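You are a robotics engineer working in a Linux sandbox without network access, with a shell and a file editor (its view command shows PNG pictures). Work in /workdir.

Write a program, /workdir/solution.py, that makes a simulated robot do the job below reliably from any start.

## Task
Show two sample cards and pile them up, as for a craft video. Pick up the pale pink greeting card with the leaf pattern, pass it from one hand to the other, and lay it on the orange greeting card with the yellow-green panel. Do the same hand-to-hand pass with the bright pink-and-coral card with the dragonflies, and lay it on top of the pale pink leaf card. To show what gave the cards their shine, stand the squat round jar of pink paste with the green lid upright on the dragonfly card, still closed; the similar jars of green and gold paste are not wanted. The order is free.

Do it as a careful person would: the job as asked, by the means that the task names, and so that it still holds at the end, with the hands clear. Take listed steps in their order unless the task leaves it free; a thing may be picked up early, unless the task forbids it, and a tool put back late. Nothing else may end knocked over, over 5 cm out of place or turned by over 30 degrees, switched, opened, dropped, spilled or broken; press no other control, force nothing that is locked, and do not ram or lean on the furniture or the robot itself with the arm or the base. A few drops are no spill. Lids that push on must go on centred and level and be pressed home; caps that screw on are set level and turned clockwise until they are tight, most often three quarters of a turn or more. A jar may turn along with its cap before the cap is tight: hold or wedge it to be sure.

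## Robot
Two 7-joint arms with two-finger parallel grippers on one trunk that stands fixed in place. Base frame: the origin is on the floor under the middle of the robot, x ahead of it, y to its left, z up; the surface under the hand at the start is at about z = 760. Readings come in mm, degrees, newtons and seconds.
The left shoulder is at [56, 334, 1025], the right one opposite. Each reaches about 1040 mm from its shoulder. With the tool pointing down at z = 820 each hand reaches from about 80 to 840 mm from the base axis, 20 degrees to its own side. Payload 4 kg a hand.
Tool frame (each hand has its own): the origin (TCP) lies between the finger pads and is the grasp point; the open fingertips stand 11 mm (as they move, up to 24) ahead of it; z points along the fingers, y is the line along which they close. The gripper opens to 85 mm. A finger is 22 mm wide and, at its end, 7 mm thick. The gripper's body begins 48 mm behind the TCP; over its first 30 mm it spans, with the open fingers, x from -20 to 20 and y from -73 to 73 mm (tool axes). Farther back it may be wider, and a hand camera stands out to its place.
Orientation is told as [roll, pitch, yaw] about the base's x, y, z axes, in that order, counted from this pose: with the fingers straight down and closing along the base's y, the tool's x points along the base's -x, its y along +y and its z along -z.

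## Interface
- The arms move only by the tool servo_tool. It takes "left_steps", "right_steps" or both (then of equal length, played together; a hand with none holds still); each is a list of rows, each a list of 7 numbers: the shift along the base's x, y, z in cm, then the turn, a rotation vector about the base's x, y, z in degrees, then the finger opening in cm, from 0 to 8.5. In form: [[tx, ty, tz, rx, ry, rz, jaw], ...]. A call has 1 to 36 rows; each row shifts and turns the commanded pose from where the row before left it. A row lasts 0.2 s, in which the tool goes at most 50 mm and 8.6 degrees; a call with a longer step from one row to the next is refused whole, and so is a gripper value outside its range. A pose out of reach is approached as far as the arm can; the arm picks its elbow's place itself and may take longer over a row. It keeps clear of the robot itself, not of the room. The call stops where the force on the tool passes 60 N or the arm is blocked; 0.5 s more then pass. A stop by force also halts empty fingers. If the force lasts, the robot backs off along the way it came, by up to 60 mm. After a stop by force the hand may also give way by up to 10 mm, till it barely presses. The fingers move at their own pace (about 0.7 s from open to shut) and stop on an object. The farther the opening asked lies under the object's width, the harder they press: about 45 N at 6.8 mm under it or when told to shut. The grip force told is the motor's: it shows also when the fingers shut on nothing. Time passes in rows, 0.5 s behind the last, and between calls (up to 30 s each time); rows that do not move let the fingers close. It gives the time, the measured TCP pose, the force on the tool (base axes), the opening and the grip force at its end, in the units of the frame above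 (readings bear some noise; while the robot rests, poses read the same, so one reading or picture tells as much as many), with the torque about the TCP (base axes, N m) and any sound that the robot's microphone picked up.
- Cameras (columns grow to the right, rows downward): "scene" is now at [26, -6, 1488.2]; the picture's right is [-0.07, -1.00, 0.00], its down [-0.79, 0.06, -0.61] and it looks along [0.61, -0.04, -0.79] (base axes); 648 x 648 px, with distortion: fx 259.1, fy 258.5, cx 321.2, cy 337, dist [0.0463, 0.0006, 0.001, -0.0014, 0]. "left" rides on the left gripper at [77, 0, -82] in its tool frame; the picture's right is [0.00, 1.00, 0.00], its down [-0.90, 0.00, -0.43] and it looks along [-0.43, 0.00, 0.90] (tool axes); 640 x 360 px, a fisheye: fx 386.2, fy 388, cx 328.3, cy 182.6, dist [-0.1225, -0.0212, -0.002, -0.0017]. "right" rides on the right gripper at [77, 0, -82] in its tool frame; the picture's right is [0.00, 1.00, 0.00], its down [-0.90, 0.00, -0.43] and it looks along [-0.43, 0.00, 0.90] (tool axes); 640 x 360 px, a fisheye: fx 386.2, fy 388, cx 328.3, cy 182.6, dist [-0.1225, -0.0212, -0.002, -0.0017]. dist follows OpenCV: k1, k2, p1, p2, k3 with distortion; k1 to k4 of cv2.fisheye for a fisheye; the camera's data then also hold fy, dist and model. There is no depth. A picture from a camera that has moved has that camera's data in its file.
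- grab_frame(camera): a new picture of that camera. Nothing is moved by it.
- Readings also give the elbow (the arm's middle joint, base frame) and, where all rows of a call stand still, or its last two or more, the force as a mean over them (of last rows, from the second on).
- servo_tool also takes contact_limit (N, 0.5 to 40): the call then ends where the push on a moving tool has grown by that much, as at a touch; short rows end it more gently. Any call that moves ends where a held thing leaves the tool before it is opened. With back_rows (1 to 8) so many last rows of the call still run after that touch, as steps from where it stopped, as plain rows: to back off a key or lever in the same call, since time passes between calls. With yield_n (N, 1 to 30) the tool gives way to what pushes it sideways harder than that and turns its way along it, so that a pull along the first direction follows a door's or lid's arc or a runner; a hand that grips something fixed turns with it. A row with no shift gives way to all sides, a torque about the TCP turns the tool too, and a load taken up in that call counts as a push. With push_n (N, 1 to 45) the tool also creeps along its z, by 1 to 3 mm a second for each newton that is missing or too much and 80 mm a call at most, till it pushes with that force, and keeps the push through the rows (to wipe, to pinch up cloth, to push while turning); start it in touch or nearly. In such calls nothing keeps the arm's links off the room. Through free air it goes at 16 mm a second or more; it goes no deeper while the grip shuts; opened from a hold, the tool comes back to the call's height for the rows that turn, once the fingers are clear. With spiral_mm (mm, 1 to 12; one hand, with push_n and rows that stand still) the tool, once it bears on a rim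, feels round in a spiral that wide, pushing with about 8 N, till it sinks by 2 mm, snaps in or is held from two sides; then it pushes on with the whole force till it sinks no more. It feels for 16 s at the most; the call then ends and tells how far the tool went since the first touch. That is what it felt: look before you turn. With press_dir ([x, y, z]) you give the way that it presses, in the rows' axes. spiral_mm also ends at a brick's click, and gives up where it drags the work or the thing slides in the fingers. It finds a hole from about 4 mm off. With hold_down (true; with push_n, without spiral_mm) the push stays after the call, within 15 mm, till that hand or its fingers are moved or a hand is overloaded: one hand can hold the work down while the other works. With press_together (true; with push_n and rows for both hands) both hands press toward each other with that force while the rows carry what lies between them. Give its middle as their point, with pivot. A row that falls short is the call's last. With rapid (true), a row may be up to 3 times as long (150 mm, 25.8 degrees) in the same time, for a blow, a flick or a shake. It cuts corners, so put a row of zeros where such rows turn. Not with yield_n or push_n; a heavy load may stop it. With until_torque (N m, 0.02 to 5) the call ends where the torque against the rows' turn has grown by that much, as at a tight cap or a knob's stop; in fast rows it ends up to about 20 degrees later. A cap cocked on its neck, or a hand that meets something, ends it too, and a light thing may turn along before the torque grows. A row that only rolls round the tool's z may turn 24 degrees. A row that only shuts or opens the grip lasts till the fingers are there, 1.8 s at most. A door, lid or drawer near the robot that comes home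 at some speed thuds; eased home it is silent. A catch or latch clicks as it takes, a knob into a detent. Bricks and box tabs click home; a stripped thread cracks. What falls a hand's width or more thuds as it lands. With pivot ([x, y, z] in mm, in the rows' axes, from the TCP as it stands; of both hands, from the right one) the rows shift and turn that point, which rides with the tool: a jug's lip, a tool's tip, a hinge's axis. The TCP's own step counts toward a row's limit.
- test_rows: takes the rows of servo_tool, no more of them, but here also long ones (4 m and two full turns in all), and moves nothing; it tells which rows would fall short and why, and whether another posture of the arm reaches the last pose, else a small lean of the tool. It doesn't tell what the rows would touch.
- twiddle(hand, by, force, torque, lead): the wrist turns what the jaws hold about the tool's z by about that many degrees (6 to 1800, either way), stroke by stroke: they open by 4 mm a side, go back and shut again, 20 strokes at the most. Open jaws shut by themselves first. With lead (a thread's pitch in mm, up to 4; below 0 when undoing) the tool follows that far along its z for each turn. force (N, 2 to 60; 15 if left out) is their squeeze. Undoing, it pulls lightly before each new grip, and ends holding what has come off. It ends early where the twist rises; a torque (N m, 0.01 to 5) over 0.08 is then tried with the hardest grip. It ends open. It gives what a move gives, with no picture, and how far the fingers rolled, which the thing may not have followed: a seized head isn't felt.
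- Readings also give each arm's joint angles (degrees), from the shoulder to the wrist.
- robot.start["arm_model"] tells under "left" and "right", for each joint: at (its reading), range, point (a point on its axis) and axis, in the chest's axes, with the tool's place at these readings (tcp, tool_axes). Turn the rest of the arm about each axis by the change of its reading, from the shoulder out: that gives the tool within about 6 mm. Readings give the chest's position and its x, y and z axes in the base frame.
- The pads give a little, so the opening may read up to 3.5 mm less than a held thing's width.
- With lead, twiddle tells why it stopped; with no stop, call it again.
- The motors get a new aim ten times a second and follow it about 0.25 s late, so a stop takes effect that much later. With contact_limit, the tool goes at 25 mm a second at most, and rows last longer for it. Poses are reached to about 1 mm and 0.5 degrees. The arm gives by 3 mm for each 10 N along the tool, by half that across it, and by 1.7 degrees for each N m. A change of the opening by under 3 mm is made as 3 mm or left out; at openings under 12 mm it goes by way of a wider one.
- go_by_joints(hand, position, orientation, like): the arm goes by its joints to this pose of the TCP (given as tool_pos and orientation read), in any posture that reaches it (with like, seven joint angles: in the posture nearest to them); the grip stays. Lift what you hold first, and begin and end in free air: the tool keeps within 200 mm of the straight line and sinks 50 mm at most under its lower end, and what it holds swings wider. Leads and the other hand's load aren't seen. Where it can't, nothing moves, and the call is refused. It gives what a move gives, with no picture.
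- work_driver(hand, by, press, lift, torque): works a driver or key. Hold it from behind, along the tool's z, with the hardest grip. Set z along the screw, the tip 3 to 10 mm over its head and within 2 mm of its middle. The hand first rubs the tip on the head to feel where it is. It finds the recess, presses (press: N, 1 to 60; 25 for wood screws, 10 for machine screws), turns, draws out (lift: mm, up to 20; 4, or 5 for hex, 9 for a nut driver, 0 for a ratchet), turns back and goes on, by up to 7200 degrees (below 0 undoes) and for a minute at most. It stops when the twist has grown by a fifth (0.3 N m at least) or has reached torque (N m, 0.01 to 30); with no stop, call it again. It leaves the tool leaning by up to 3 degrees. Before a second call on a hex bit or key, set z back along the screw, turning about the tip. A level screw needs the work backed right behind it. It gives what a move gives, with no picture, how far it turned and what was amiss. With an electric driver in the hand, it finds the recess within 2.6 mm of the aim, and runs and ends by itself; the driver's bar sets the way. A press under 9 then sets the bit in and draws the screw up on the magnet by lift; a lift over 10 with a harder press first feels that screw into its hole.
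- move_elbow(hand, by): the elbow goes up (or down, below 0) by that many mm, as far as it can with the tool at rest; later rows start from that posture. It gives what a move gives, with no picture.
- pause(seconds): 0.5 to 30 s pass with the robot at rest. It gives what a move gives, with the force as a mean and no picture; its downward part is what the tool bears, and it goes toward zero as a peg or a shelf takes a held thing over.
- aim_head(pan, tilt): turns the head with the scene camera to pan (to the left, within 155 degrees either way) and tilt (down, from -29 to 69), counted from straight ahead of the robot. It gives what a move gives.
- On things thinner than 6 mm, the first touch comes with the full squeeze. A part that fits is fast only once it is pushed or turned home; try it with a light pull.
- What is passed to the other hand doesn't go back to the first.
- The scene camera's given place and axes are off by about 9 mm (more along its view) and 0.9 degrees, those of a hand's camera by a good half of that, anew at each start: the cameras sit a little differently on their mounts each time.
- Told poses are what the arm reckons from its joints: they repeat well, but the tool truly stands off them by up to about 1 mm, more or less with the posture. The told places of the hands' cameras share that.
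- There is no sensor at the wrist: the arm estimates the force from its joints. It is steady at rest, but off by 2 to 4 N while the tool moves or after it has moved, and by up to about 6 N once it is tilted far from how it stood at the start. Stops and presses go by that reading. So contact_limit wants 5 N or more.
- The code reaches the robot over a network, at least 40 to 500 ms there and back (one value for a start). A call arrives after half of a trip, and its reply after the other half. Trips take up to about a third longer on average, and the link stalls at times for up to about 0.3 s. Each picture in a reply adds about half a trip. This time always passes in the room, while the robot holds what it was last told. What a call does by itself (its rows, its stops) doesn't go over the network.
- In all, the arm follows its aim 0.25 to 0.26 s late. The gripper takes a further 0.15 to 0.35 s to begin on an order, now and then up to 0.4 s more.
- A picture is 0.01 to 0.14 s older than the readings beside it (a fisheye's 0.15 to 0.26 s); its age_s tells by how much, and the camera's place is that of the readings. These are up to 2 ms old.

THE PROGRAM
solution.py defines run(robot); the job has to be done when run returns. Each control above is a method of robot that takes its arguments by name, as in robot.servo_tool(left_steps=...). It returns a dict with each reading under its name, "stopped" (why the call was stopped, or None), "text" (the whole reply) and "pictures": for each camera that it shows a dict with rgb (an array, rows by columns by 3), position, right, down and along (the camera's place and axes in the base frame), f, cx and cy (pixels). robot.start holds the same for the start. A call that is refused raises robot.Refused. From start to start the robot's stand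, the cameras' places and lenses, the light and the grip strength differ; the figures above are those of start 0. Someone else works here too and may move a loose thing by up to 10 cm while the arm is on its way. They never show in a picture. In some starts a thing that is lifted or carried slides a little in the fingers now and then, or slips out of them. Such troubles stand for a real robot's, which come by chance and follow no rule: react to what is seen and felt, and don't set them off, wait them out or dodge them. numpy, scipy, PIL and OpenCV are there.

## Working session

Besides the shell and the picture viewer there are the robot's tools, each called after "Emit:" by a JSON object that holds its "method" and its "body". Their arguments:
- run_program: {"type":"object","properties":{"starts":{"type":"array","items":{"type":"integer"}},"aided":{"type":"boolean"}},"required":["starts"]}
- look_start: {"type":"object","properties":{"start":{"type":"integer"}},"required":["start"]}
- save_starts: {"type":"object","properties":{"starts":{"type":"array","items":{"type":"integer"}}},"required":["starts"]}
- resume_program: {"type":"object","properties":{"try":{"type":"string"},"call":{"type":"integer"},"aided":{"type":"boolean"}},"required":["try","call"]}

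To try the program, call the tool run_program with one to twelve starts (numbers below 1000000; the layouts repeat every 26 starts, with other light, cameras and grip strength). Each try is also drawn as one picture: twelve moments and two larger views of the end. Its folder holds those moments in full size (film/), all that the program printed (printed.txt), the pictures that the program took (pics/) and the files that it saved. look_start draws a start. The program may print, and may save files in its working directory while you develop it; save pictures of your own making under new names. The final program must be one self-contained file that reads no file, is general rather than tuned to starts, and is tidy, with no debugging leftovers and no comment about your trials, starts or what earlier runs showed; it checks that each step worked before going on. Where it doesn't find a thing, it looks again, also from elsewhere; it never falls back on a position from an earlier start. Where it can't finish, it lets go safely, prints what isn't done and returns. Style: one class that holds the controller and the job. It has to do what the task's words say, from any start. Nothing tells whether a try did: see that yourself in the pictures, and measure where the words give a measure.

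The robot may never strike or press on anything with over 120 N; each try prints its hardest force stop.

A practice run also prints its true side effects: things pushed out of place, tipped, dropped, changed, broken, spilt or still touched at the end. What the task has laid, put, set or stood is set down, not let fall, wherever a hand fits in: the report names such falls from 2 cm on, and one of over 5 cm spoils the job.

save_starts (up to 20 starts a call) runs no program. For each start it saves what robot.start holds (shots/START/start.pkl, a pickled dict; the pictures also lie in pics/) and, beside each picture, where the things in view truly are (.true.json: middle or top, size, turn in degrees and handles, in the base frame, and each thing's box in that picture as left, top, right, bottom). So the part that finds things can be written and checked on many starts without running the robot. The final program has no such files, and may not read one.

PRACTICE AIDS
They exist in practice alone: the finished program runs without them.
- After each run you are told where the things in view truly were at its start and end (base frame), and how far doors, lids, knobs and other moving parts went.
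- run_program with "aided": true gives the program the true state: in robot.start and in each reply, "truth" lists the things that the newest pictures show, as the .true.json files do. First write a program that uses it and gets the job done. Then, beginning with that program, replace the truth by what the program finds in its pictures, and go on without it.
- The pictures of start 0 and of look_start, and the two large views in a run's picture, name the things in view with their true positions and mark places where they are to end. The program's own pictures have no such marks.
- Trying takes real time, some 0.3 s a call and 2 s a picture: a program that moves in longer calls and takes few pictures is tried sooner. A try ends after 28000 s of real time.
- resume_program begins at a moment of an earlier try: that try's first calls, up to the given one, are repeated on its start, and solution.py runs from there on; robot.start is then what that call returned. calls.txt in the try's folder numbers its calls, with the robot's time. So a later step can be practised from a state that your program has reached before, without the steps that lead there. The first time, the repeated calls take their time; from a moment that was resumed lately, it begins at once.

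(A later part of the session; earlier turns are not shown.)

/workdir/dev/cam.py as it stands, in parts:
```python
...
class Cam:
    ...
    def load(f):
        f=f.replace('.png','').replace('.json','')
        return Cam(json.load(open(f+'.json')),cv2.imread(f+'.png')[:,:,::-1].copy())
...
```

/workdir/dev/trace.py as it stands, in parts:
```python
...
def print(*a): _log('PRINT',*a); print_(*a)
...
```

```bash
cd /workdir; cat solution.py
```

```text
"""Pass two cards from hand to hand, pile them on the orange card and stand the pink jar on top.

Lengths are in mm, angles in degrees and colours in CIE Lab. A pose is a pair of a position and
a rotation matrix in the base frame. A card's frame sits in the middle of its face, with x along
the long side, away from the robot, and z out of the face.
"""
import re
from contextlib import suppress
from types import SimpleNamespace

import cv2
import numpy as np
from scipy.optimize import least_squares
from scipy.spatial.transform import Rotation

HANDS = ("left", "right")
OTHER = {"left": "right", "right": "left"}
SIDE = {"left": 1, "right": -1}
TRIES = 4

TABLE = 760
TOOL_DOWN = np.diag([-1.0, 1.0, -1.0])
SHOULDER = np.array([56.0, 334.0, 1025.0])
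ELBOW_UP = [0, 30, -30, 85, 15, 75, 140]
CAMERA_AT = np.array([77.0, 0.0, -82.0])
CAMERA_TILT = 25.5
FINGER_AHEAD, FINGER_WIDTH, FINGER_THICK = 24, 22, 7.5
JAWS_CARD, JAWS_JAR, JAWS_WIDE = 33, 55, 85

CARD_THICK = 2.6
JAR_HEIGHT = 40
JAR_GRIP = np.array([0.0, 0.0, -5.0])  # from the middle of the lid's top
JAR_LIFT = 39
PICK_DEPTH, PASS_DEPTH = 36, 29  # how far the fingertips reach over a card's edge
LAY_TILT = 35
PADS_ROOM = 120  # from the middle of the stack of ink pads to the middle line of a card
SHOW_AT = np.array([620.0, 0.0, TABLE + 190.0])
PATCH = 15  # half the width of the patches of print by which a card is followed

# Each thing: its name, its size seen from above, and the ranges of the colours that it shows.
PALE = ("pale pink card", (169, 129),
        [((58, 3, -3), (100, 10, 16)), ((52, 10, -3), (100, 26, 14)), ((55, -12, 7), (100, -1, 26))])
DRAGONFLY = ("dragonfly card", (181, 133), [((40, 28, -18), (75, 70, 4)), ((38, 26, 4), (75, 70, 27))])
ORANGE = ("orange card", (157, 127), [((50, -30, 24), (90, 12, 70)), ((33, 15, 17), (65, 36, 45))])
JAR = ("jar of pink paste", (67, 67), [((40, -24, -5), (85, -6, 6))])
INK_PADS = ("ink pads", (86, 86), [((8, -4, -22), (45, 5, -5))])
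PINK_LABEL = ((40, 3, -4), (85, 16, 7))


def turn(axis, angle):
    return Rotation.from_euler(axis, angle, degrees=True).as_matrix()


def heading(vector):
    return np.degrees(np.arctan2(vector[1], vector[0]))


def pointing(azimuth, pitch, roll=0):
    """Tool axes with the fingers at this azimuth and pitch; with no roll the camera is on top."""
    return turn("z", azimuth) @ turn("y", pitch - 90) @ TOOL_DOWN @ turn("z", 180 + roll)


def level(z):
    return np.array([0.0, 0.0, z]), np.eye(3)


def chain(first, second):
    return first[0] + first[1] @ second[0], first[1] @ second[1]


def inverse(pose):
    return -pose[1].T @ pose[0], pose[1].T


def slid(pose, along=0, across=0, angle=0):
    """The pose shifted and turned in its own plane."""
    return chain(pose, (np.array([along, across, 0.0]), turn("z", angle)))


def shifted(pose, shift):
    return pose[0] + shift, pose[1]


def backed(pose, distance, rise=0):
    """The tool pose drawn back along the fingers, and raised."""
    return shifted(pose, np.array([0, 0, rise]) - distance * pose[1][:, 2])


def apart(first, second):
    return np.linalg.norm(first[0] - second[0])


def aimed(target, distance, axes):
    """The tool pose with these axes whose camera looks at the target from that far."""
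    sight = axes @ turn("y", -CAMERA_TILT)[:, 2]
    return target - distance * sight - axes @ CAMERA_AT, axes


def balanced_lab(rgb):
    """The picture in Lab, with its greys made neutral and brought to one brightness."""
    image = cv2.GaussianBlur(rgb.astype(np.float32), (0, 0), 0.6)
    pixels = image[::3, ::3].reshape(-1, 3)
    pixels = pixels[(pixels.min(1) > 50) & (pixels.max(1) < 250)]
    cast, brightness = np.ones(3), 160
    for width in (0.25, 0.12, 0.06):
        tint = np.log(pixels / cast)
        tint -= tint.mean(1, keepdims=True)
        grey = np.abs(tint).max(1) < width
        if grey.sum() > 200:
            cast = cast * np.exp(np.median(tint[grey], axis=0))
            brightness = np.percentile(pixels[grey].mean(1), 70)
    image = np.clip(image / cast * (160 / brightness) / 255, 0, 1)
    return cv2.cvtColor(image.astype(np.float32), cv2.COLOR_RGB2Lab)


def stencil(thing, yaw, step, grow):
    """A soft mask of the thing's outline, grown all round."""
    count = int((np.hypot(*thing.size) / 2 + 20) / step)
    x, y = np.mgrid[-count:count + 1, -count:count + 1] * step
    if thing.round:
        outside, softness = np.hypot(x, y) - thing.size[0] / 2, 4
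    else:
        local = np.stack([x, y], -1) @ turn("z", yaw)[:2, :2]
        outside, softness = (np.abs(local) - thing.size / 2).max(-1), 10
    return np.clip((grow - outside) / softness + 0.5, 0, 1).astype(np.float32)


def peak(scores):
    """The best place in a map of scores, counted from its middle, and the score there."""
    i, j = np.unravel_index(scores.argmax(), scores.shape)
    if not (0 < i < scores.shape[0] - 1 and 0 < j < scores.shape[1] - 1):
        return 0.0, 0.0, 0.0
    di, dj = [(a - c) / (2 * (a - 2 * b + c) - 1e-9)
              for a, b, c in (scores[i - 1:i + 2, j], scores[i, j - 1:j + 2])]
    return i + di - scores.shape[0] // 2, j + dj - scores.shape[1] // 2, scores[i, j]


class CardShow:
    """The controller and the job. A step that fails raises RuntimeError."""

    def __init__(self, robot):
        self.robot = robot
        self.now = robot.start
        self.jaws = dict.fromkeys(HANDS, JAWS_WIDE)
        self.mounts = {camera: np.zeros(6) for camera in HANDS + ("scene",)}
        self.pale, self.dragonfly, self.orange, self.jar, self.pads = [
            SimpleNamespace(name=name, size=np.array(size, float), round=size[0] == size[1],
                            colours=colours, pose=None, views=None, hand=None, in_hand=None)
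            for name, size, colours in (PALE, DRAGONFLY, ORANGE, JAR, INK_PADS)]
        self.layers = (self.pale, self.orange), (self.dragonfly, self.pale)

    # Arms

    def pose(self, hand):
        axes = Rotation.from_euler("xyz", self.now[hand + "_orientation"], degrees=True).as_matrix()
        return np.array(self.now[hand + "_tool_pos"], float), axes @ TOOL_DOWN

    def legs(self, hand, way, stride, swing=8):
        """For each pose of the way, the rows that lead to it, so many mm and degrees a row."""
        legs, last = [], self.pose(hand)
        for pose in way:
            shift = pose[0] - last[0]
            twist = Rotation.from_matrix(pose[1] @ last[1].T).as_rotvec(degrees=True)
            count = int(max(np.linalg.norm(shift) / stride, np.linalg.norm(twist) / swing)) + 1
            legs.append([np.r_[shift / count / 10, twist / count, self.jaws[hand] / 10].tolist()] * count)
            last = pose
        return legs

    def play(self, rows, limits):
        """Play the hands' rows together; if one of them is out of reach, end there and tell its number."""
        count = max(map(len, rows.values())) + 1
        for hand, own in rows.items():
            own += [[0.0] * 6 + [self.jaws[hand] / 10]] * (count - len(own))
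        for first in range(0, count, 36):
            steps = {hand + "_steps": own[first:first + 36] for hand, own in rows.items()}
            self.now = self.robot.servo_tool(**steps, **limits)
            if self.now["stopped"] and not limits:
                raise RuntimeError(self.now["stopped"])
            if self.now["stopped"]:
                break
            short = re.search(r"out of reach\D*(\d+)", self.now["text"])
            if short:
                return first + int(short.group(1))
        return None

    def move(self, ways, stride=40, **limits):
        """Move one hand or both through the poses of their ways, as near to each as the arm comes.

        Only a move with a limit may be stopped.
        """
        legs = {hand: self.legs(hand, way, stride) for hand, way in ways.items()}
        short = self.play({hand: sum(own, []) for hand, own in legs.items()}, limits)
        if short and not limits:
            for hand, way in ways.items():
                done = np.searchsorted(np.cumsum([len(leg) for leg in legs[hand]]), short)
                for pose in way[done:]:
                    self.play({hand: self.legs(hand, [pose], stride)[0]}, limits)

    def in_reach(self, hand, way):
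        rows = sum(self.legs(hand, way, 1000, 180), [])
        return "every row is in reach" in self.robot.test_rows(**{hand + "_steps": rows})["text"]

    def grip(self, hand, opening):
        """Send the fingers to this opening and tell the gap that they come to."""
        self.jaws[hand] = opening
        self.now = self.robot.servo_tool(**{hand + "_steps": [[0.0] * 6 + [opening / 10]] * 3})
        return self.now[hand + "_finger_gap"]

    def holds(self, hand):
        return self.now[hand + "_finger_gap"] > self.jaws[hand] + 1.2

    @staticmethod
    def aside(hand):
        return np.array([480, 315 * SIDE[hand], TABLE + 280.0]), TOOL_DOWN

    @staticmethod
    def facing(hand):
        return np.array([650, 200 * SIDE[hand], TABLE + 240.0]), pointing(-10 * SIDE[hand], 70)

    @staticmethod
    def resting(hand):
        side = SIDE[hand]
        return np.array([540, 280 * side, TABLE + 230.0]), pointing(-80 * side, 20, 105 * side)

    @staticmethod
    def watching(hand, target, azimuth=70, pitch=40, distance=320):
        """A pose from which the hand's camera looks at the target from the hand's own side."""
        side = SIDE[hand]
        axes = pointing(-azimuth * side, pitch, (100 + pitch) * side) @ turn("y", CAMERA_TILT)
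        return aimed(target, distance, axes)

    # Cameras

    def look(self, camera):
        picture = self.robot.grab_frame(camera=camera)["pictures"][camera]
        u, _, vt = np.linalg.svd(np.array([picture[axis] for axis in ("right", "down", "along")], float).T)
        lens = [[picture["f"], 0, picture["cx"]], [0, picture["fy"], picture["cy"]], [0, 0, 1]]
        return SimpleNamespace(camera=camera, lab=balanced_lab(np.asarray(picture["rgb"])),
                               told=(np.array(picture["position"], float), u @ vt),
                               lens=np.array(lens, float), dist=np.array(picture["dist"], float),
                               fisheye=picture["model"] == "fisheye")

    def eye(self, view):
        """The pose of the view's camera, with the error of its mount taken out."""
        mount = self.mounts[view.camera]
        return chain(view.told, (mount[:3], Rotation.from_rotvec(mount[3:], degrees=True).as_matrix()))

    def project(self, view, points):
        """The pixels that show these points; those far off the axis are put outside the picture."""
        place, axes = self.eye(view)
        local, k = (points - place) @ axes, view.dist
        off_axis = np.hypot(local[..., 0], local[..., 1]) + 1e-9
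        angle = np.minimum(np.arctan2(off_axis, local[..., 2]), 1.15)
        if view.fisheye:
            radius = angle * np.polyval([k[3], k[2], k[1], k[0], 1], angle ** 2)
        else:
            radius = np.tan(angle) * np.polyval([k[4], k[1], k[0], 1], np.tan(angle) ** 2)
        pixels = local[..., :2] * (radius / off_axis)[..., None] * np.diag(view.lens)[:2] + view.lens[:2, 2]
        return np.where(angle[..., None] < 1.15, pixels, -99).astype(np.float32)

    def hit(self, view, pixels, plane):
        """The points where the rays of a hand camera's pixels meet the plane of a pose."""
        place, axes = self.eye(view)
        flat = cv2.fisheye.undistortPoints(np.reshape(pixels, (-1, 1, 2)).astype(float), view.lens, view.dist[:4])
        rays = np.column_stack([flat[:, 0], np.ones(len(flat))]) @ axes.T
        normal = plane[1][:, 2]
        return place + rays * ((plane[0] - place) @ normal / (rays @ normal))[:, None]

    def flatten(self, view, image, pose, half, step=1):
        """The image as it lies on the plane of the pose: rows along its x, columns along its y."""
        along, across = [np.arange(-round(size / step), round(size / step) + 1) * step for size in half]
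        points = pose[0] + along[:, None, None] * pose[1][:, 0] + across[None, :, None] * pose[1][:, 1]
        return np.atleast_3d(cv2.remap(image, self.project(view, points), None, cv2.INTER_LINEAR))

    # Finding things

    def spot(self, view, thing, middle, half, heights, step, yaws=range(-90, 90, 10)):
        """The score and the pose of the level outline that the thing's colours fill best."""
        masks = np.dstack([cv2.inRange(view.lab, *colour) / np.float32(255) for colour in thing.colours])
        kernels = {}
        for yaw in [0] if thing.round else yaws:
            inside = stencil(thing, yaw, step, 0)
            around = stencil(thing, yaw, step, 12) - inside
            if thing.round:
                inside -= stencil(thing, yaw, step, -10)
            kernels[yaw] = inside / inside.sum() - around / around.sum()
        best = (-1, None)
        for z in heights:
            origin = np.array([middle[0], middle[1], z])
            flat = self.flatten(view, masks, (origin, np.eye(3)), half, step)
            shares = np.atleast_3d(cv2.blur(flat, (int(thing.size[0] / step),) * 2))
            all_there = np.clip(shares.min(2) / 0.025, 0, 1)
            for yaw, kernel in kernels.items():
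                scores = cv2.filter2D(flat.max(2), -1, kernel, borderType=cv2.BORDER_CONSTANT) * all_there
                x, y, score = peak(scores)
                if score > best[0]:
                    best = score, (origin + [x * step, y * step, 0], turn("z", yaw))
        return best

    def search(self, thing, heights, view=None):
        """Find the thing roughly, anywhere on the table, turning the head if it isn't in sight."""
        for pan in (0, 30, -30):
            if view is None:
                self.now = self.robot.aim_head(pan=pan, tilt=48)
                view = self.look("scene")
            score, pose = self.spot(view, thing, (680, 0), (420, 700), heights, 4)
            if score > 0.45:
                thing.pose = pose
                return view
            view = None
        raise RuntimeError(f"the {thing.name} is not to be seen")

    def learn(self, card):
        """Keep patches of the card's print, by which it is followed from now on."""
        view, half = card.views[0], np.floor(card.size / 2 - 3)
        image = cv2.GaussianBlur(self.flatten(view, view.lab, card.pose, half), (0, 0), 0.8)
        inside = np.zeros(image.shape[:2], np.uint8)
        inside[PATCH:-PATCH, PATCH:-PATCH] = 1
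        contrast = cv2.GaussianBlur(image[..., 0] - image[..., 1], (0, 0), 1.5)
        corners = cv2.goodFeaturesToTrack(contrast, 20, 0.002, 19, mask=inside, blockSize=PATCH)
        corners = corners[:, 0, ::-1].astype(int)
        card.marks = corners - half
        card.patches = [image[i - PATCH:i + PATCH + 1, j - PATCH:j + PATCH + 1] for i, j in corners]

    def likeness(self, view, card, pose, reach, step):
        """For each patch, how well it fits at each shift from where the pose would have it."""
        half, span = np.floor(card.size / 2) + reach, reach + PATCH
< truncated lines 328-502 >
... JAWS_CARD
        way = []
        for _ in range(TRIES + 1):
            before = backed(self.pinch(card, hand, along, 17, PICK_DEPTH), 100)
            above = shifted(before, [30, 0, 90])
            self.move({hand: way + [above, before], other: [self.watching(other, card.pose[0])]})
            way = [above]
            if self.locate(card, other) > 4:
                continue
            self.move({hand: [self.pinch(card, hand, along, 17, PICK_DEPTH)]}, stride=15)
            if self.locate(card, other) < 8 and self.take(card, hand):
                return
            self.move({hand: [before]}, stride=20)
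        raise RuntimeError(f"the {card.name} could not be taken")

    def hand_over(self, card, below):
        """Show the card and pass it to the other hand, which grips it so as to lay it down well."""
        giver, taker = card.hand, OTHER[card.hand]
        self.jaws[taker] = JAWS_CARD
        tool, shown = self.pose(giver), chain((SHOW_AT, turn("z", -5)), inverse(card.in_hand))
        watch = {hand: self.watching(hand, SHOW_AT, 70, 30, 300) for hand in HANDS}
        self.move({taker: [watch[taker]], giver: [backed(tool, 0, 40)]}, stride=25)
        self.move({giver: [shifted(tool, [60, 0, 90]), shown]}, stride=25)
        slant = np.clip(8 - SIDE[taker] * heading(below.pose[1][:, 0]), 10, 30)
        along = -9 - (card.size[1] / 2 - PASS_DEPTH) * np.tan(np.radians(slant))
        for _ in range(TRIES):
            self.follow(card, self.look(taker))
            grip = self.pinch(card, taker, along, slant, PASS_DEPTH)
            self.move({taker: [backed(grip, 85)]})
            self.move({taker: [grip]}, stride=15)
            if self.take(card, taker):
                self.grip(giver, JAWS_CARD)
                self.move({giver: [backed(self.pose(giver), 80), watch[giver]]}, stride=30)
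                return
            self.move({taker: [backed(grip, 85), watch[taker]]}, stride=25)
        raise RuntimeError(f"the {card.name} could not be passed")

    def fetch(self, card, below, hand):
        """Pick the card up and pass it on; if it slips out, look for it on its stand and begin anew."""
        for _ in range(TRIES):
            self.pick_up(card, hand)
            on_stand = card.pose
            try:
                self.hand_over(card, below)
                return
            except RuntimeError:
                if self.holds(card.hand):
                    raise
            card.hand, card.pose = None, on_stand
        raise RuntimeError(f"the {card.name} keeps slipping out of the fingers")

    @staticmethod
    def leaning(card, goal, tilt, lift=0, across=0):
        """The card's pose when it is tilted up from the goal about its free edge, and shifted.

        While the card is steep that edge stays a little inside, so as to rest on the card below.
        """
        side, half = SIDE[card.hand], card.size[1] / 2
        across += max(tilt - 12, 0) / 4
        edge = chain(goal, (np.array([0, side * (across - half), lift]), turn("x", side * tilt)))
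        return slid(edge, across=side * half)

    def carrying(self, card, goal, *how):
        """The tool pose that holds the card leaning so."""
        return chain(self.leaning(card, goal, *how), inverse(card.in_hand))

    def lowering(self, card, goal):
        """The way on which the open lower finger lets the held edge down and then slips out from under it."""
        side, half = SIDE[card.hand], card.size[1] / 2
        tool = self.carrying(card, goal, LAY_TILT)
        edges = [slid(self.leaning(card, goal, tilt), across=side * half)[0] for tilt in range(LAY_TILT, -1, -1)]
        rest = (edges[0] - tool[0]) @ tool[1]
        rest[1] = -np.sign(tool[1][2, 1]) * JAWS_CARD / 2
        tips = np.array([[x * FINGER_WIDTH / 2, y * (JAWS_CARD / 2 + FINGER_THICK), FINGER_AHEAD]
                         for x in (-1, 1) for y in (-1, 1)])
        way = []
        for count, edge in enumerate(edges[6:]):
            axes = goal[1] @ turn("x", side * min(0.6 * count, 6)) @ goal[1].T @ tool[1]
            pose = edge - [0, 0, CARD_THICK] - axes @ rest, axes
            corners = (pose[0] + tips @ axes.T - goal[0]) @ goal[1]
            room = corners[:, 2].min() - 1
            if room < 0:
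                break
            way += [pose] if count % 3 == 2 else []
        lowest = backed(pose, 0, max(-room, 0))
        under = half - (side * corners[corners[:, 2] < corners[:, 2].mean(), 1]).min()
        return way + [lowest, shifted(lowest, goal[1] @ [0, side * (under + 1), 4])]

    def place_on(self, card, below):
        """Where the card is to lie: on the one below, in reach, and with room beside the ink pads."""
        goal = below.pose[0] + [0, 0, CARD_THICK], turn("z", np.clip(heading(below.pose[1][:, 0]), -35, 35))
        if self.pads.pose is not None and apart(goal, self.pads.pose) < 190:
            across = chain(inverse(goal), self.pads.pose)[0][1]
            goal = slid(goal, across=-np.sign(across) * np.clip(PADS_ROOM - abs(across), 0, 13))
        for swing in range(0, 50, 10):
            swung = slid(goal, angle=SIDE[card.hand] * swing)
            way = [self.carrying(card, swung, LAY_TILT, 16, 20), self.lowering(card, swung)[-1]]
            if self.in_reach(card.hand, way):
                return swung
        raise RuntimeError(f"the {below.name} is out of reach")

    def hover(self, card, below):
        """Hold the card level, above and beside the pile, so that the pile can be seen."""
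        beside = slid(shifted(below.pose, [-60, 0, 0]), angle=-heading(below.pose[1][:, 0]) / 2)
        self.move({card.hand: [self.carrying(card, beside, 0, 160, 90)]}, stride=30)

    def put_down(self, card, goal):
        """Rest the card's free edge at the goal, let the held edge down and draw the fingers out."""
        hand = card.hand
        way = self.lowering(card, goal)
        self.move({hand: [self.carrying(card, goal, LAY_TILT, 2)]}, stride=8)
        self.grip(hand, JAWS_CARD)
        card.hand = None
        self.move({hand: way[:-1]}, stride=10)
        self.move({hand: way[-1:]}, stride=5)

    def lay(self, card, below):
        """Lay the held card on the one below, while the other hand watches."""
        hand, other = card.hand, OTHER[card.hand]
        for _ in range(TRIES):
            self.hover(card, below)
            self.move({other: [self.watching(other, below.pose[0] + [0, 0, 50], 55, 38, 330)]})
            if self.locate(below, other) < 15:
                break
        goal = self.place_on(card, below)
        try:
            self.move({hand: [self.carrying(card, goal, LAY_TILT, lift, 20) for lift in (65, 16)]}, stride=20)
            self.follow(card, self.look(other))
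            self.put_down(card, goal)
        except RuntimeError:
            if self.holds(hand):
                raise
        card.hand, card.pose = None, goal
        self.move({hand: [backed(self.pose(hand), 10, 70), self.resting(hand)]})
        self.locate(card, other)
        self.move({other: [self.resting(other)]})
        if apart(card.pose, below.pose) > 45:
            raise RuntimeError(f"the {card.name} lies askew on the {below.name}")

    # Jar

    def jar_standing(self, place):
        """The pose of the jar's lid if it stands at this place, on the pile or beside it."""
        top = self.dragonfly
        on_pile = (np.abs((place - top.pose[0]) @ top.pose[1])[:2] < top.size / 2).all()
        ground = top.pose[0][2] if on_pile else self.orange.pose[0][2] - CARD_THICK
        return np.append(place[:2], ground + JAR_HEIGHT), np.eye(3)

    def jar_path(self, place):
        """Points from above this grip to above the top card, round the ink pads and low in case of a slip."""
        start = np.append(place[:2], self.orange.pose[0][2] - CARD_THICK + JAR_HEIGHT + JAR_LIFT) + JAR_GRIP
        points = np.linspace(start, np.append(self.dragonfly.pose[0][:2], start[2]), 9)
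        if self.pads.pose is not None:
            away = (points - self.pads.pose[0]) * [1, 1, 0]
            distance = np.linalg.norm(away, axis=1)
            gone = np.linalg.norm(points - start, axis=1)
            room = np.minimum(np.minimum(distance[0] + 0.4 * gone, distance[-1] + 0.4 * gone[::-1]), 125)
            points += away * np.maximum(room / distance - 1, 0)[:, None]
        return points

    def jar_grip(self, hand):
        """The steepest grip across the jar's lid with which the arm has reach to spare all the way."""
        place = self.jar.pose[0] + JAR_GRIP
        azimuth = np.clip(heading(place - SHOULDER * [1, SIDE[hand], 1]), -12, 12)
        for pitch in range(56, 27, -4):
            axes = pointing(azimuth, pitch)
            way = [(point + [6, 0, 0], axes) for point in [place, *self.jar_path(place)]]
            if self.in_reach(hand, [backed((place, axes), 130, 20)] + way):
                return place, axes
        raise RuntimeError("the jar is out of reach")

    def see_jar_and_pile(self, hand, reach=130):
        """Measure the jar, and the top card if it shows too; False if the jar doesn't."""
        view = self.look(hand)
        match = self.match(view, self.dragonfly, self.dragonfly.pose, 110, 20)
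        if match and apart(match.pose, self.dragonfly.pose) > 6:
            self.dragonfly.pose = match.pose
        if not self.locate_jar(view, reach):
            return False
        self.jar.pose = self.jar_standing(self.jar.pose[0])
        return self.locate_jar(view, 70)

    def take_jar(self, hand):
        """Come up to the jar in stages, looking each time, and grip it."""
        for _ in range(TRIES + 2):
            grip = self.jar_grip(hand)
            for distance in (130, 50):
                self.move({hand: [backed(grip, distance, distance / 6)]})
                if not self.see_jar_and_pile(hand):
                    self.move({hand: [backed(grip, 130, 100)]})
                    if not self.see_jar_and_pile(hand, 220):
                        self.move({hand: [self.facing(hand)]})
                        self.search(self.jar, [self.jar.pose[0][2]])
                    break
                if apart(shifted(self.jar.pose, JAR_GRIP), grip) > distance / 6:
                    break
            else:
                grip = self.jar.pose[0] + JAR_GRIP, grip[1]
                self.move({hand: [grip]}, stride=8, contact_limit=8)
                if apart(self.pose(hand), grip) < 6 and 62 < self.grip(hand, JAWS_JAR) < 74:
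                    return
                self.grip(hand, JAWS_WIDE)
            self.move({hand: [backed(grip, 130, 22)]})
        raise RuntimeError("the jar could not be taken")

    def carry_jar(self, hand):
        """Carry the jar to the middle of the top card; False if it slips out or is stopped on the way."""
        place, axes = self.pose(hand)
        try:
            self.move({hand: [(point, axes) for point in self.jar_path(place)]}, stride=15)
        except RuntimeError:
            return False
        return self.holds(hand)

    def set_down_jar(self, hand):
        """Lower the jar, if it is still held, till it stands; then let go and draw back."""
        place, axes = self.pose(hand)
        self.jar.pose = self.jar_standing(place)
        stand = self.jar.pose[0] + JAR_GRIP, axes
        if self.holds(hand):
            self.move({hand: [backed(stand, 0, -8)]}, stride=3, contact_limit=6)
        self.grip(hand, JAWS_WIDE)
        self.move({hand: [backed(self.pose(hand), 60, 20), backed(stand, 130, 80)]}, stride=25)

    def stand_jar(self):
        """Stand the jar on the top card, taking it anew if it slips or ends off the middle."""
        path = self.jar_path(self.jar.pose[0])
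        hand = min(HANDS, key=lambda hand: np.linalg.norm(path - SHOULDER * [1, SIDE[hand], 1], axis=1).max())
        self.jaws[hand] = JAWS_WIDE
        upright = self.resting(hand)[0] + [60, 0, 10], pointing(70 * SIDE[hand], 90)
        self.move({hand: [upright, self.facing(hand)]})
        for _ in range(TRIES + 2):
            self.take_jar(hand)
            carried = self.carry_jar(hand)
            self.set_down_jar(hand)
            if self.see_jar_and_pile(hand) and carried:
                if apart(self.jar.pose, shifted(self.dragonfly.pose, [0, 0, JAR_HEIGHT])) < 25:
                    self.move({hand: [self.facing(hand)]})
                    return
        raise RuntimeError("the jar could not be set down on the card")

    # The job

    def unwind(self):
        """Bring an arm whose shoulder is turned over into the usual posture."""
        for hand in HANDS:
            for rise in (0, 50, 100):
                if self.now[hand + "_joint angles"][1] < 0:
                    place = backed(self.aside(hand), rise)[0].tolist()
                    with suppress(self.robot.Refused):
                        self.now = self.robot.go_by_joints(hand=hand, position=place, orientation=[0, 0, 0],
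                                                           like=ELBOW_UP)

    def let_go(self):
        """Lay a card that is still held on the pile, open both hands and draw them back."""
        for card, below in self.layers:
            if card.hand and self.holds(card.hand):
                hand, other = card.hand, OTHER[card.hand]
                with suppress(RuntimeError, self.robot.Refused):
                    self.grip(other, JAWS_CARD)
                    self.move({other: [backed(self.pose(other), 80), self.resting(other)]})
                    self.move({hand: [backed(self.pose(hand), 0, 70)]}, stride=20)
                    self.hover(card, below)
                    goal = self.place_on(card, below)
                    self.move({hand: [self.carrying(card, goal, LAY_TILT, 65, 20)]}, stride=20)
                    self.put_down(card, goal)
        for hand in HANDS:
            with suppress(RuntimeError, self.robot.Refused):
                self.grip(hand, JAWS_CARD if self.jaws[hand] <= JAWS_CARD else JAWS_WIDE)
                self.move({hand: [backed(self.pose(hand), 70), backed(self.pose(hand), 70, 80)]}, stride=20)

    def run(self):
        to_do = ["pass the pale pink card and lay it on the orange card",
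                 "pass the dragonfly card and lay it on the pale pink card",
                 "stand the jar of pink paste on the dragonfly card"]
        try:
            self.unwind()
            self.survey()
            hands = HANDS if self.pale.pose[0][1] > self.dragonfly.pose[0][1] else HANDS[::-1]
            for (card, below), hand in zip(self.layers, hands):
                self.fetch(card, below, hand)
                self.lay(card, below)
                to_do.pop(0)
            self.stand_jar()
        except (RuntimeError, self.robot.Refused) as error:
            self.let_go()
            print(f"Stopped: {error}. Not done: {'; '.join(to_do)}.")
        else:
            print("Done: both cards are passed and piled up, and the jar stands on top.")


def run(robot):
    CardShow(robot).run()
```

```bash
cd /workdir; sed -n 325,505p solution.py; ls runs/023_start2083/pics | grep png | tr '\n' ' '; echo; ls runs/023_start2084/pics | grep png | tr '\n' ' '; echo; head -45 runs/023_start2084/calls.txt | tr '\n' ';'
```

```text
    def likeness(self, view, card, pose, reach, step):
        """For each patch, how well it fits at each shift from where the pose would have it."""
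        half, span = np.floor(card.size / 2) + reach, reach + PATCH
        image = cv2.GaussianBlur(self.flatten(view, view.lab, pose, half), (0, 0), 0.8)
        maps = [cv2.matchTemplate(image[i - span:i + span + 1:step, j - span:j + span + 1:step].copy(),
                                  patch[::step, ::step].copy(), cv2.TM_CCOEFF_NORMED)
                for (i, j), patch in zip((card.marks + half).astype(int), card.patches)]
        return np.nan_to_num(np.array(maps))

    def match(self, view, card, pose, reach=30, swing=8, slack=2.5):
        """Find the card's print near the pose and in its plane; None if too few patches agree."""
        votes = []
        for angle in range(-swing, swing + 1, 4):
            maps = np.clip(self.likeness(view, card, slid(pose, angle=angle), reach, 2), 0, 1)
            along, across, score = peak(cv2.GaussianBlur((maps ** 3).mean(0), (0, 0), 0.8))
            votes.append((score, slid(slid(pose, angle=angle), 2 * along, 2 * across)))
        pose = max(votes, key=lambda vote: vote[0])[1]
        for _ in range(2):
            peaks = np.array([peak(scores) for scores in self.likeness(view, card, pose, 7, 1)])
            found, good = card.marks + peaks[:, :2], peaks[:, 2] > 0.6
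            if good.sum() < 5:
                return None

            def misfit(change):
                return card.marks @ turn("z", change[2])[:2, :2].T + change[:2] - found

            fit = least_squares(lambda change: misfit(change)[good].ravel(), np.zeros(3), loss="cauchy").x
            good &= np.linalg.norm(misfit(fit), axis=1) < slack
            pixels = self.project(view, pose[0] + found @ pose[1][:, :2].T)
            pose = slid(pose, *fit)
        return SimpleNamespace(view=view, pose=pose, pixels=pixels, good=good) if good.sum() >= 5 else None

    def calibrate(self, views, cards, slack):
        """Fit the hand cameras' mounts and the cards' heights so that all views agree.

        Returns the heights and how far the views still disagree.
        """
        matches = [[self.match(view, card, card.pose, 44, 4, slack) for view in views] for card in cards]
        matches = [[match for match in own if match] for own in matches]
        if min(map(len, matches)) < 3:
            return [card.pose[0][2] for card in cards], np.inf
        usual_error = np.tile([12, 12, 16, 1.2, 1.2, 1.2], 2)

        def spread(values):
            self.mounts.update(left=values[:6], right=values[6:12])
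            misses = [values[:12] / usual_error]
            for z, own in zip(values[12:], matches):
                points = np.array([self.hit(match.view, match.pixels, level(z))[:, :2] for match in own])
                good = np.array([match.good for match in own])
                mean = (points * good[..., None]).sum(0) / np.maximum(good.sum(0), 1)[:, None]
                misses.append((points - mean)[good].ravel())
            return np.concatenate(misses)

        start = np.r_[self.mounts["left"], self.mounts["right"], [card.pose[0][2] for card in cards]]
        fit = least_squares(spread, start, loss="soft_l1", f_scale=0.7, x_scale="jac").x
        return fit[12:], np.sqrt(np.mean(spread(fit) ** 2))

    def outline(self, card, heights):
        """Put the card's pose right by its coloured outline in its view from above, if it shows."""
        score, pose = self.spot(card.views[0], card, card.pose[0], (220, 220), heights, 3)
        if score > 0.45:
            yaws = heading(pose[1][:, 0]) + np.arange(-7, 7.1, 0.5)
            card.pose = self.spot(card.views[0], card, pose[0], (130, 130), [pose[0][2]], 1.5, yaws)[1]
        return score > 0.45

    def tour(self):
        """Look at the things from all round with both hands, which also winds the wrists for the job.

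        Returns all the views. Each thing keeps the two that show it from above, the nearer one first.
        """
        views, stands = [], [self.pale, self.dragonfly]
        for things, azimuth, lean, aside in ((stands, 180, 0, 0), (stands, 90, 25, 0), (stands, 0, 15, 0),
                                             ([self.orange], 0, 30, -60), ([self.jar], 0, 40, 0),
                                             (stands, -90, 0, 0)):
            middle = np.mean([thing.pose[0] for thing in things], axis=0) + [0, aside, 0]
            self.move({hand: [aimed(middle + [0, 132 * side, 0], 290, pointing(-azimuth * side, 90 - lean))]
                       for hand, side in SIDE.items()})
            views += [self.look(hand) for hand in HANDS]
            for thing in things if azimuth in (180, 0) else []:
                thing.views = sorted(views[-2:], key=lambda view: apart(view.told, thing.pose))
                if thing is not self.jar:
                    self.outline(thing, range(TABLE, TABLE + 150, 10))
        self.move({hand: [self.watching(hand, middle + [30, 86 * side, 0], 75, 35)]
                   for hand, side in SIDE.items()})
        return views + [self.look(hand) for hand in HANDS]

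    def measure(self, views):
        """Learn the cards' prints, calibrate the cameras and measure each thing; False if the views disagree."""
        cards = [self.pale, self.dragonfly, self.orange]
        for slack in (5, 2.5):
            for card in cards:
                self.learn(card)
            heights, disagreement = self.calibrate(views, cards, slack)
            if not all(self.outline(card, [z]) for card, z in zip(cards, heights)):
                return False
        for card in cards:
            self.learn(card)
        self.jar.pose = self.jar_standing(self.jar.pose[0])
        any(self.locate_jar(view, 180) for view in self.jar.views)
        mat = self.orange.pose[0] - [0, 0, CARD_THICK]
        score, pose = max((self.spot(view, self.pads, mat, (250, 250), [mat[2] + 35], 3)
                           for view in self.orange.views + self.jar.views), key=lambda spot: spot[0])
        self.pads.pose = pose if score > 0.25 else None
        return disagreement < 2.5

    def survey(self):
        """Find everything, first roughly with the head's camera and then closely with the hands'."""
        for _ in range(TRIES):
            self.move({hand: [self.aside(hand)] for hand in HANDS})
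            view = None
            for thing in (self.pale, self.dragonfly, self.orange, self.jar):
                view = self.search(thing, range(TABLE, TABLE + 160, 20), view)
            if self.measure(self.tour()):
                self.move({hand: [self.resting(hand)] for hand in HANDS})
                return
            self.mounts.update(left=np.zeros(6), right=np.zeros(6))
            self.move({hand: [(self.aside(hand)[0], pointing(azimuth * side, 90)) for azimuth in (90, 0, -90)]
                       for hand, side in SIDE.items()})
        raise RuntimeError("the views of the cards disagree")

    def locate(self, card, hand):
        """Measure anew where a lying card is, with this hand's camera; tell how far it has gone."""
        before = card.pose
        for azimuth in (None, 60, 80):
            if azimuth:
                self.search(card, [before[0][2]])
                self.move({hand: [self.watching(hand, card.pose[0], azimuth, 38, 340)]})
            view = self.look(hand)
            guess = card.pose[0], before[1]
            match = self.match(view, card, guess) or self.match(view, card, guess, 120, 40)
            if match:
                card.pose = match.pose
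                return apart(before, card.pose) + abs(heading(before[1].T @ card.pose[1][:, 0]))
        raise RuntimeError(f"the {card.name} does not lie flat on its support")

    def follow(self, card, view):
        """Make sure that the card is still held, and measure how it sits in the fingers."""
        if not self.holds(card.hand):
            raise RuntimeError(f"the {card.name} has slipped out of the fingers")
        tool = self.pose(card.hand)
        card.pose = chain(tool, card.in_hand)
        match = self.match(view, card, card.pose) or self.match(view, card, card.pose, 60, 40)
        if match:
            card.pose, card.in_hand = match.pose, chain(inverse(tool), match.pose)

    def locate_jar(self, view, reach=130):
        """Measure where the jar is in a hand's view; False if no pink-labelled green lid shows."""
        x, y, z = self.jar.pose[0]
        score, pose = self.spot(view, self.jar, (x, y), (reach, reach), [z], 1.5)
        label = self.flatten(view, cv2.inRange(view.lab, *PINK_LABEL), pose, (22, 22))
        if score < 0.45 or label.mean() / 255 < 0.04:
            return False
        self.jar.pose = pose
        return True

    # Cards

    @staticmethod
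    def pinch(card, hand, along, slant, depth):
        """The tool pose that takes the card by its faces at the long edge on the hand's side."""
        side = SIDE[hand]
        tip = np.array([along, side * (card.size[1] / 2 - depth), -CARD_THICK / 2])
        return backed(chain(card.pose, (tip, pointing(-side * (90 - slant), 0, 90 * side))), FINGER_AHEAD)

    def take(self, card, hand):
        """Shut the fingers on the card; if it isn't between them, open them again."""
        if not 1.2 < self.grip(hand, 0) < 8:
            self.grip(hand, JAWS_CARD)
            return False
        place, axes = chain(inverse(self.pose(hand)), card.pose)
        place[1] = np.sign(axes[1, 2]) * CARD_THICK / 2
        card.hand, card.in_hand = hand, (place, axes)
        return True

    def pick_up(self, card, hand):
        """Take the card at the end that overhangs its stand, while the other hand watches."""
        other, along = OTHER[hand], 13 - card.size[0] / 2
        self.jaws[hand] = JAWS_CARD
        way = []
        for _ in range(TRIES + 1):
            before = backed(self.pinch(card, hand, along, 17, PICK_DEPTH), 100)
000_left.png 000_right.png 000_scene.png 003_scene.png 006_left.png 007_right.png 010_left.png 011_right.png 013_left.png 014_right.png 017_left.png 018_right.png 020_left.png 021_right.png 024_left.png 025_right.png 027_left.png 028_right.png 032_left.png 034_left.png 039_left.png 050_right.png 053_right.png 061_right.png 065_right.png 068_right.png 073_right.png 083_left.png 086_left.png 094_left.png 101_left.png 103_left.png 110_left.png 115_left.png 117_left.png 126_left.png 
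000_left.png 000_right.png 000_scene.png 003_scene.png 006_left.png 007_right.png 010_left.png 011_right.png 013_left.png 014_right.png 017_left.png 018_right.png 020_left.png 021_right.png 024_left.png 025_right.png 027_left.png 028_right.png 032_left.png 035_left.png 040_left.png 051_right.png 054_right.png 062_right.png 066_right.png 069_right.png 074_right.png 084_left.png 087_left.png 095_left.png 101_right.png 103_right.png 112_right.png 
1 2.1 s servo_tool;2 3.4 s aim_head;3 3.7 s grab_frame;4 9.4 s servo_tool;5 9.6 s grab_frame;6 10.0 s grab_frame;7 15.1 s servo_tool;8 15.4 s grab_frame;9 15.8 s grab_frame;10 19.3 s servo_tool;11 19.6 s grab_frame;12 19.9 s grab_frame;13 24.3 s servo_tool;14 24.5 s grab_frame;15 24.9 s grab_frame;16 27.4 s servo_tool;17 27.7 s grab_frame;18 28.1 s grab_frame;19 31.8 s servo_tool;20 32.0 s grab_frame;21 32.4 s grab_frame;22 35.3 s servo_tool;23 35.5 s grab_frame;24 35.9 s grab_frame;25 46.5 s servo_tool;26 49.0 s servo_tool;27 49.2 s grab_frame;28 51.8 s servo_tool;29 52.1 s grab_frame;30 54.1 s servo_tool;31 57.0 s servo_tool;32 60.3 s servo_tool;33 60.6 s grab_frame;34 63.4 s servo_tool;35 65.5 s servo_tool;36 67.2 s servo_tool;37 69.0 s servo_tool;38 72.1 s servo_tool;39 74.1 s servo_tool;40 75.6 s servo_tool;41 75.8 s grab_frame;42 76.3 s test_rows;43 78.9 s servo_tool;44 79.1 s grab_frame;45 80.9 s servo_tool;
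```

View /workdir/runs/023_start2083/film.png

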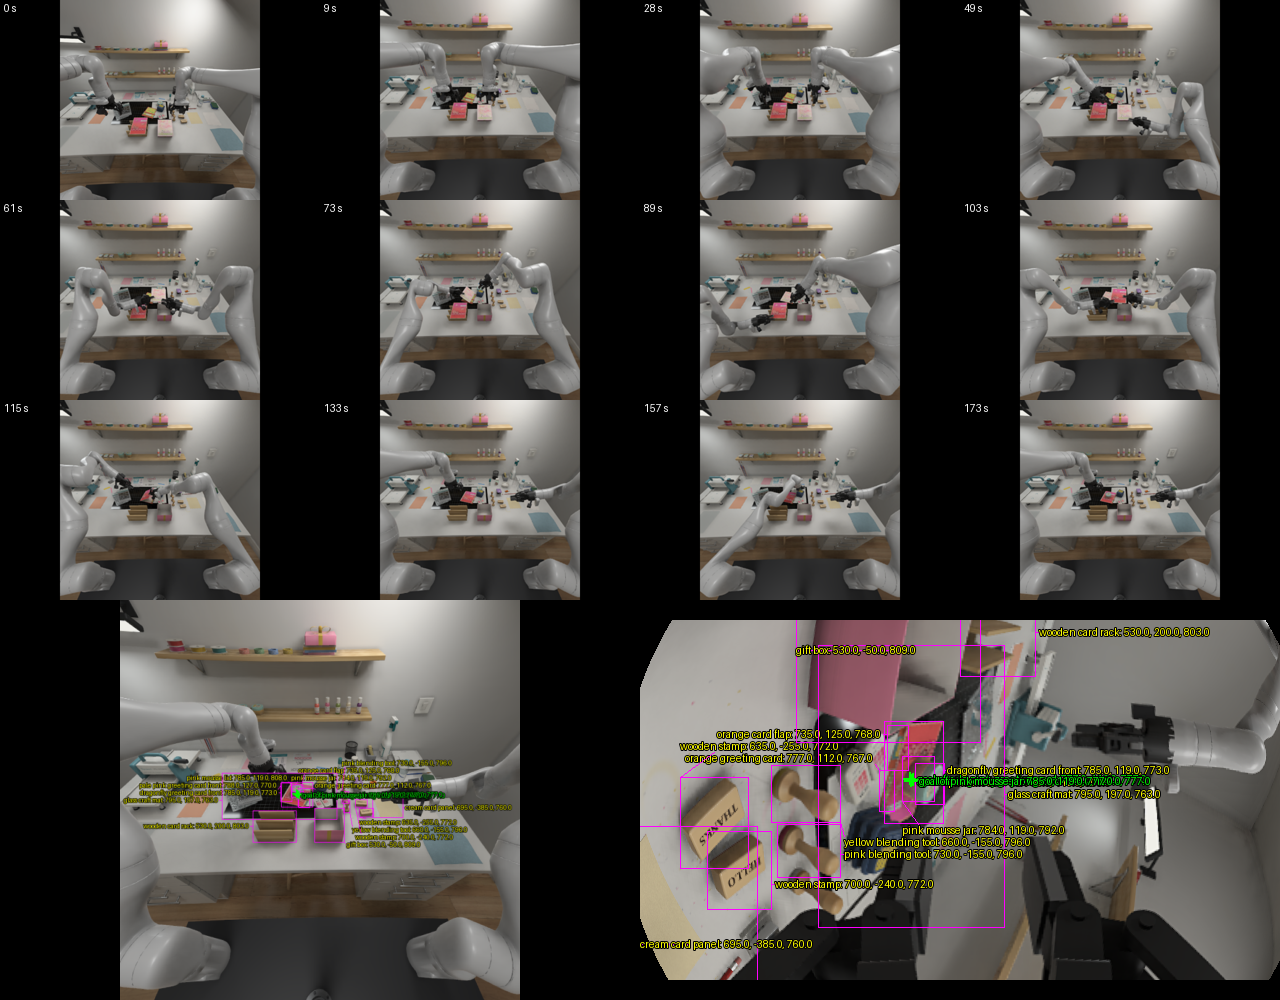

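View /workdir/runs/023_start31206/film.png

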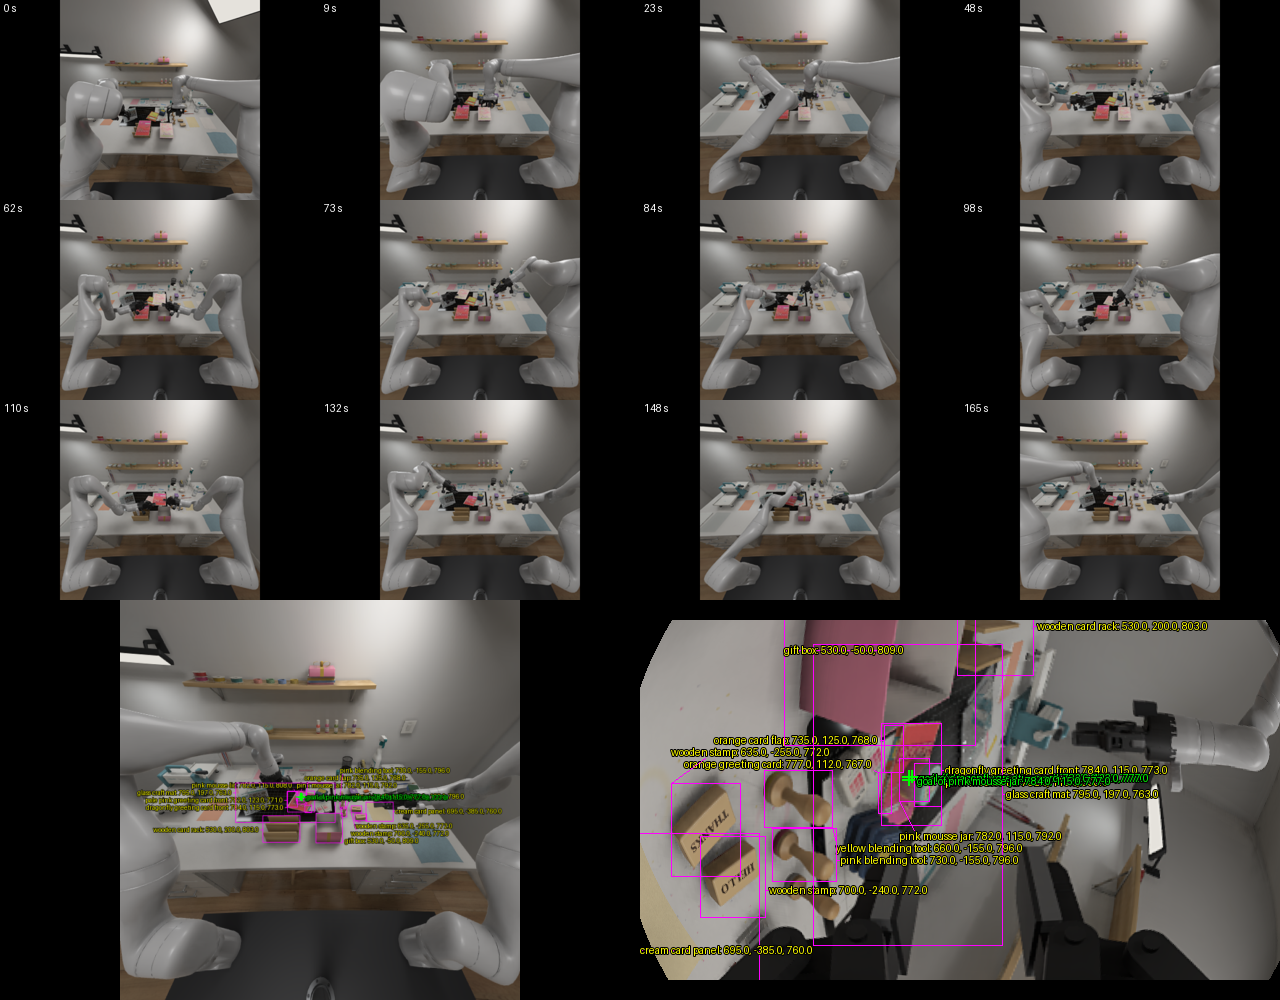

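```bash
cd /workdir; python3 - <<'E'
from PIL import Image, ImageDraw
import json
names=['101_left','103_left','110_left','115_left','117_left','126_left']
im=Image.new('RGB',(1280,1080))
for i,n in enumerate(names):
    p=Image.open(f'runs/023_start2083/pics/{n}.png').convert('RGB')
    ImageDraw.Draw(p).text((5,5),n,fill=(255,255,0))
    im.paste(p,((i%2)*640,(i//2)*360))
    j=json.load(open(f'runs/023_start2083/pics/{n}.json'))
    print(n,j.get('position'))
im.save('/tmp/jar2083.png')
E
for s in 1040 520009; do echo $s; cut -d' ' -f4 runs/023_start$s/calls.txt > /tmp/a; cut -d' ' -f4 runs/023_start2084/calls.txt > /tmp/b; diff /tmp/b /tmp/a; done; cat runs/023_*/printed.txt | sort | uniq -c
```

```text
101_left [840.6, 5.1, 1031.4]
103_left [887.7, -4.1, 954.2]
110_left [842.4, 18.9, 1089.4]
115_left [842.5, 5.1, 1031.1]
117_left [890.0, -5.9, 955.4]
126_left [717.0, 131.9, 1096.7]
1040
79a80
> test_rows
520009
79a80
> test_rows
     12 Done: both cards are passed and piled up, and the jar stands on top.
```

View /tmp/jar2083.png

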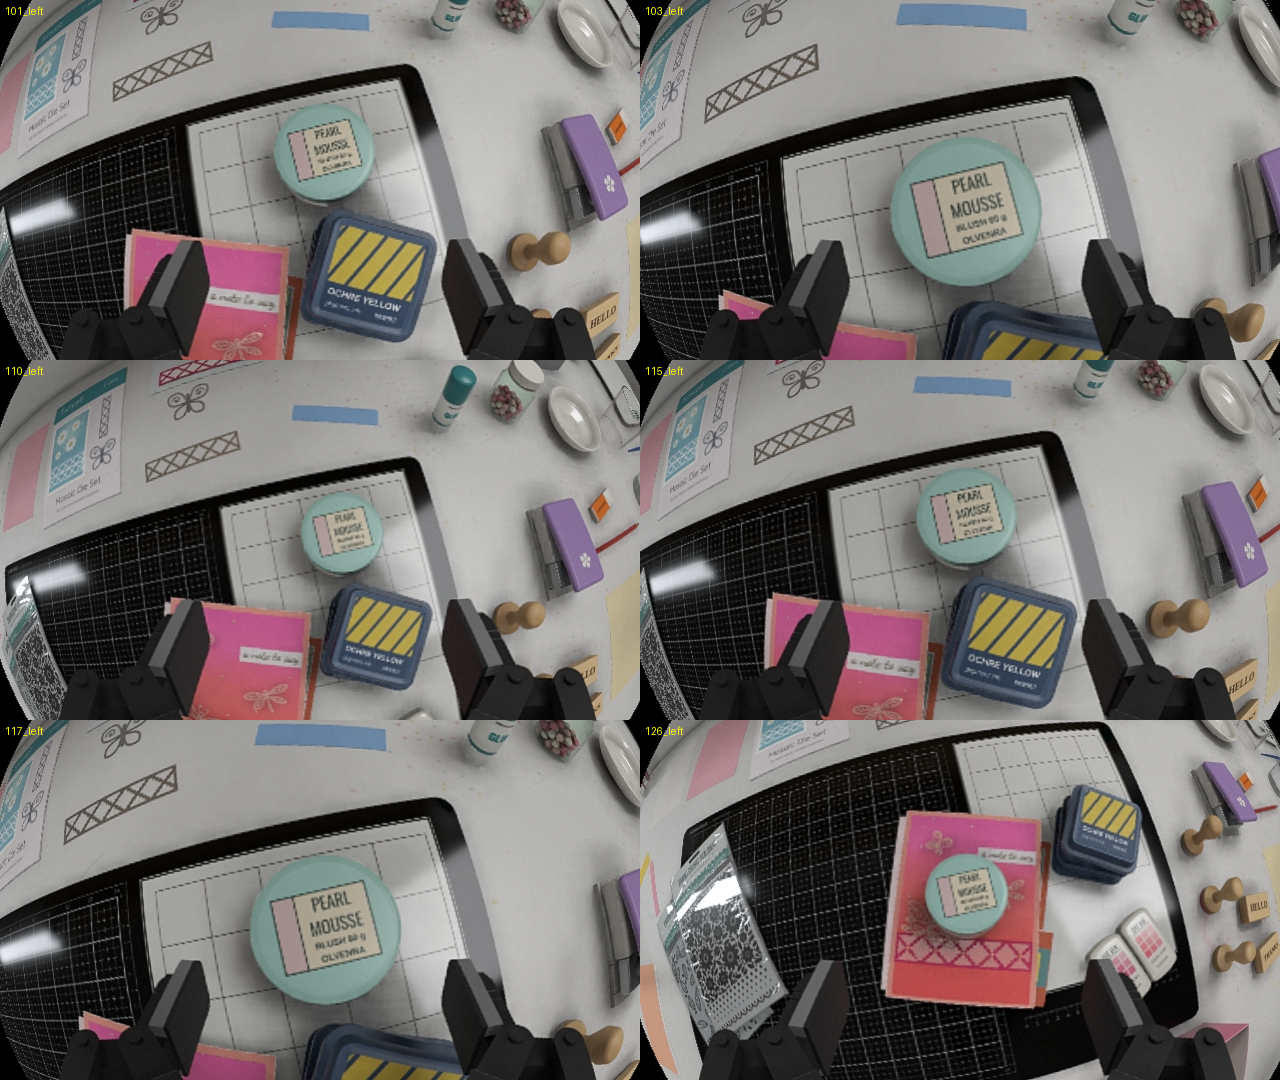

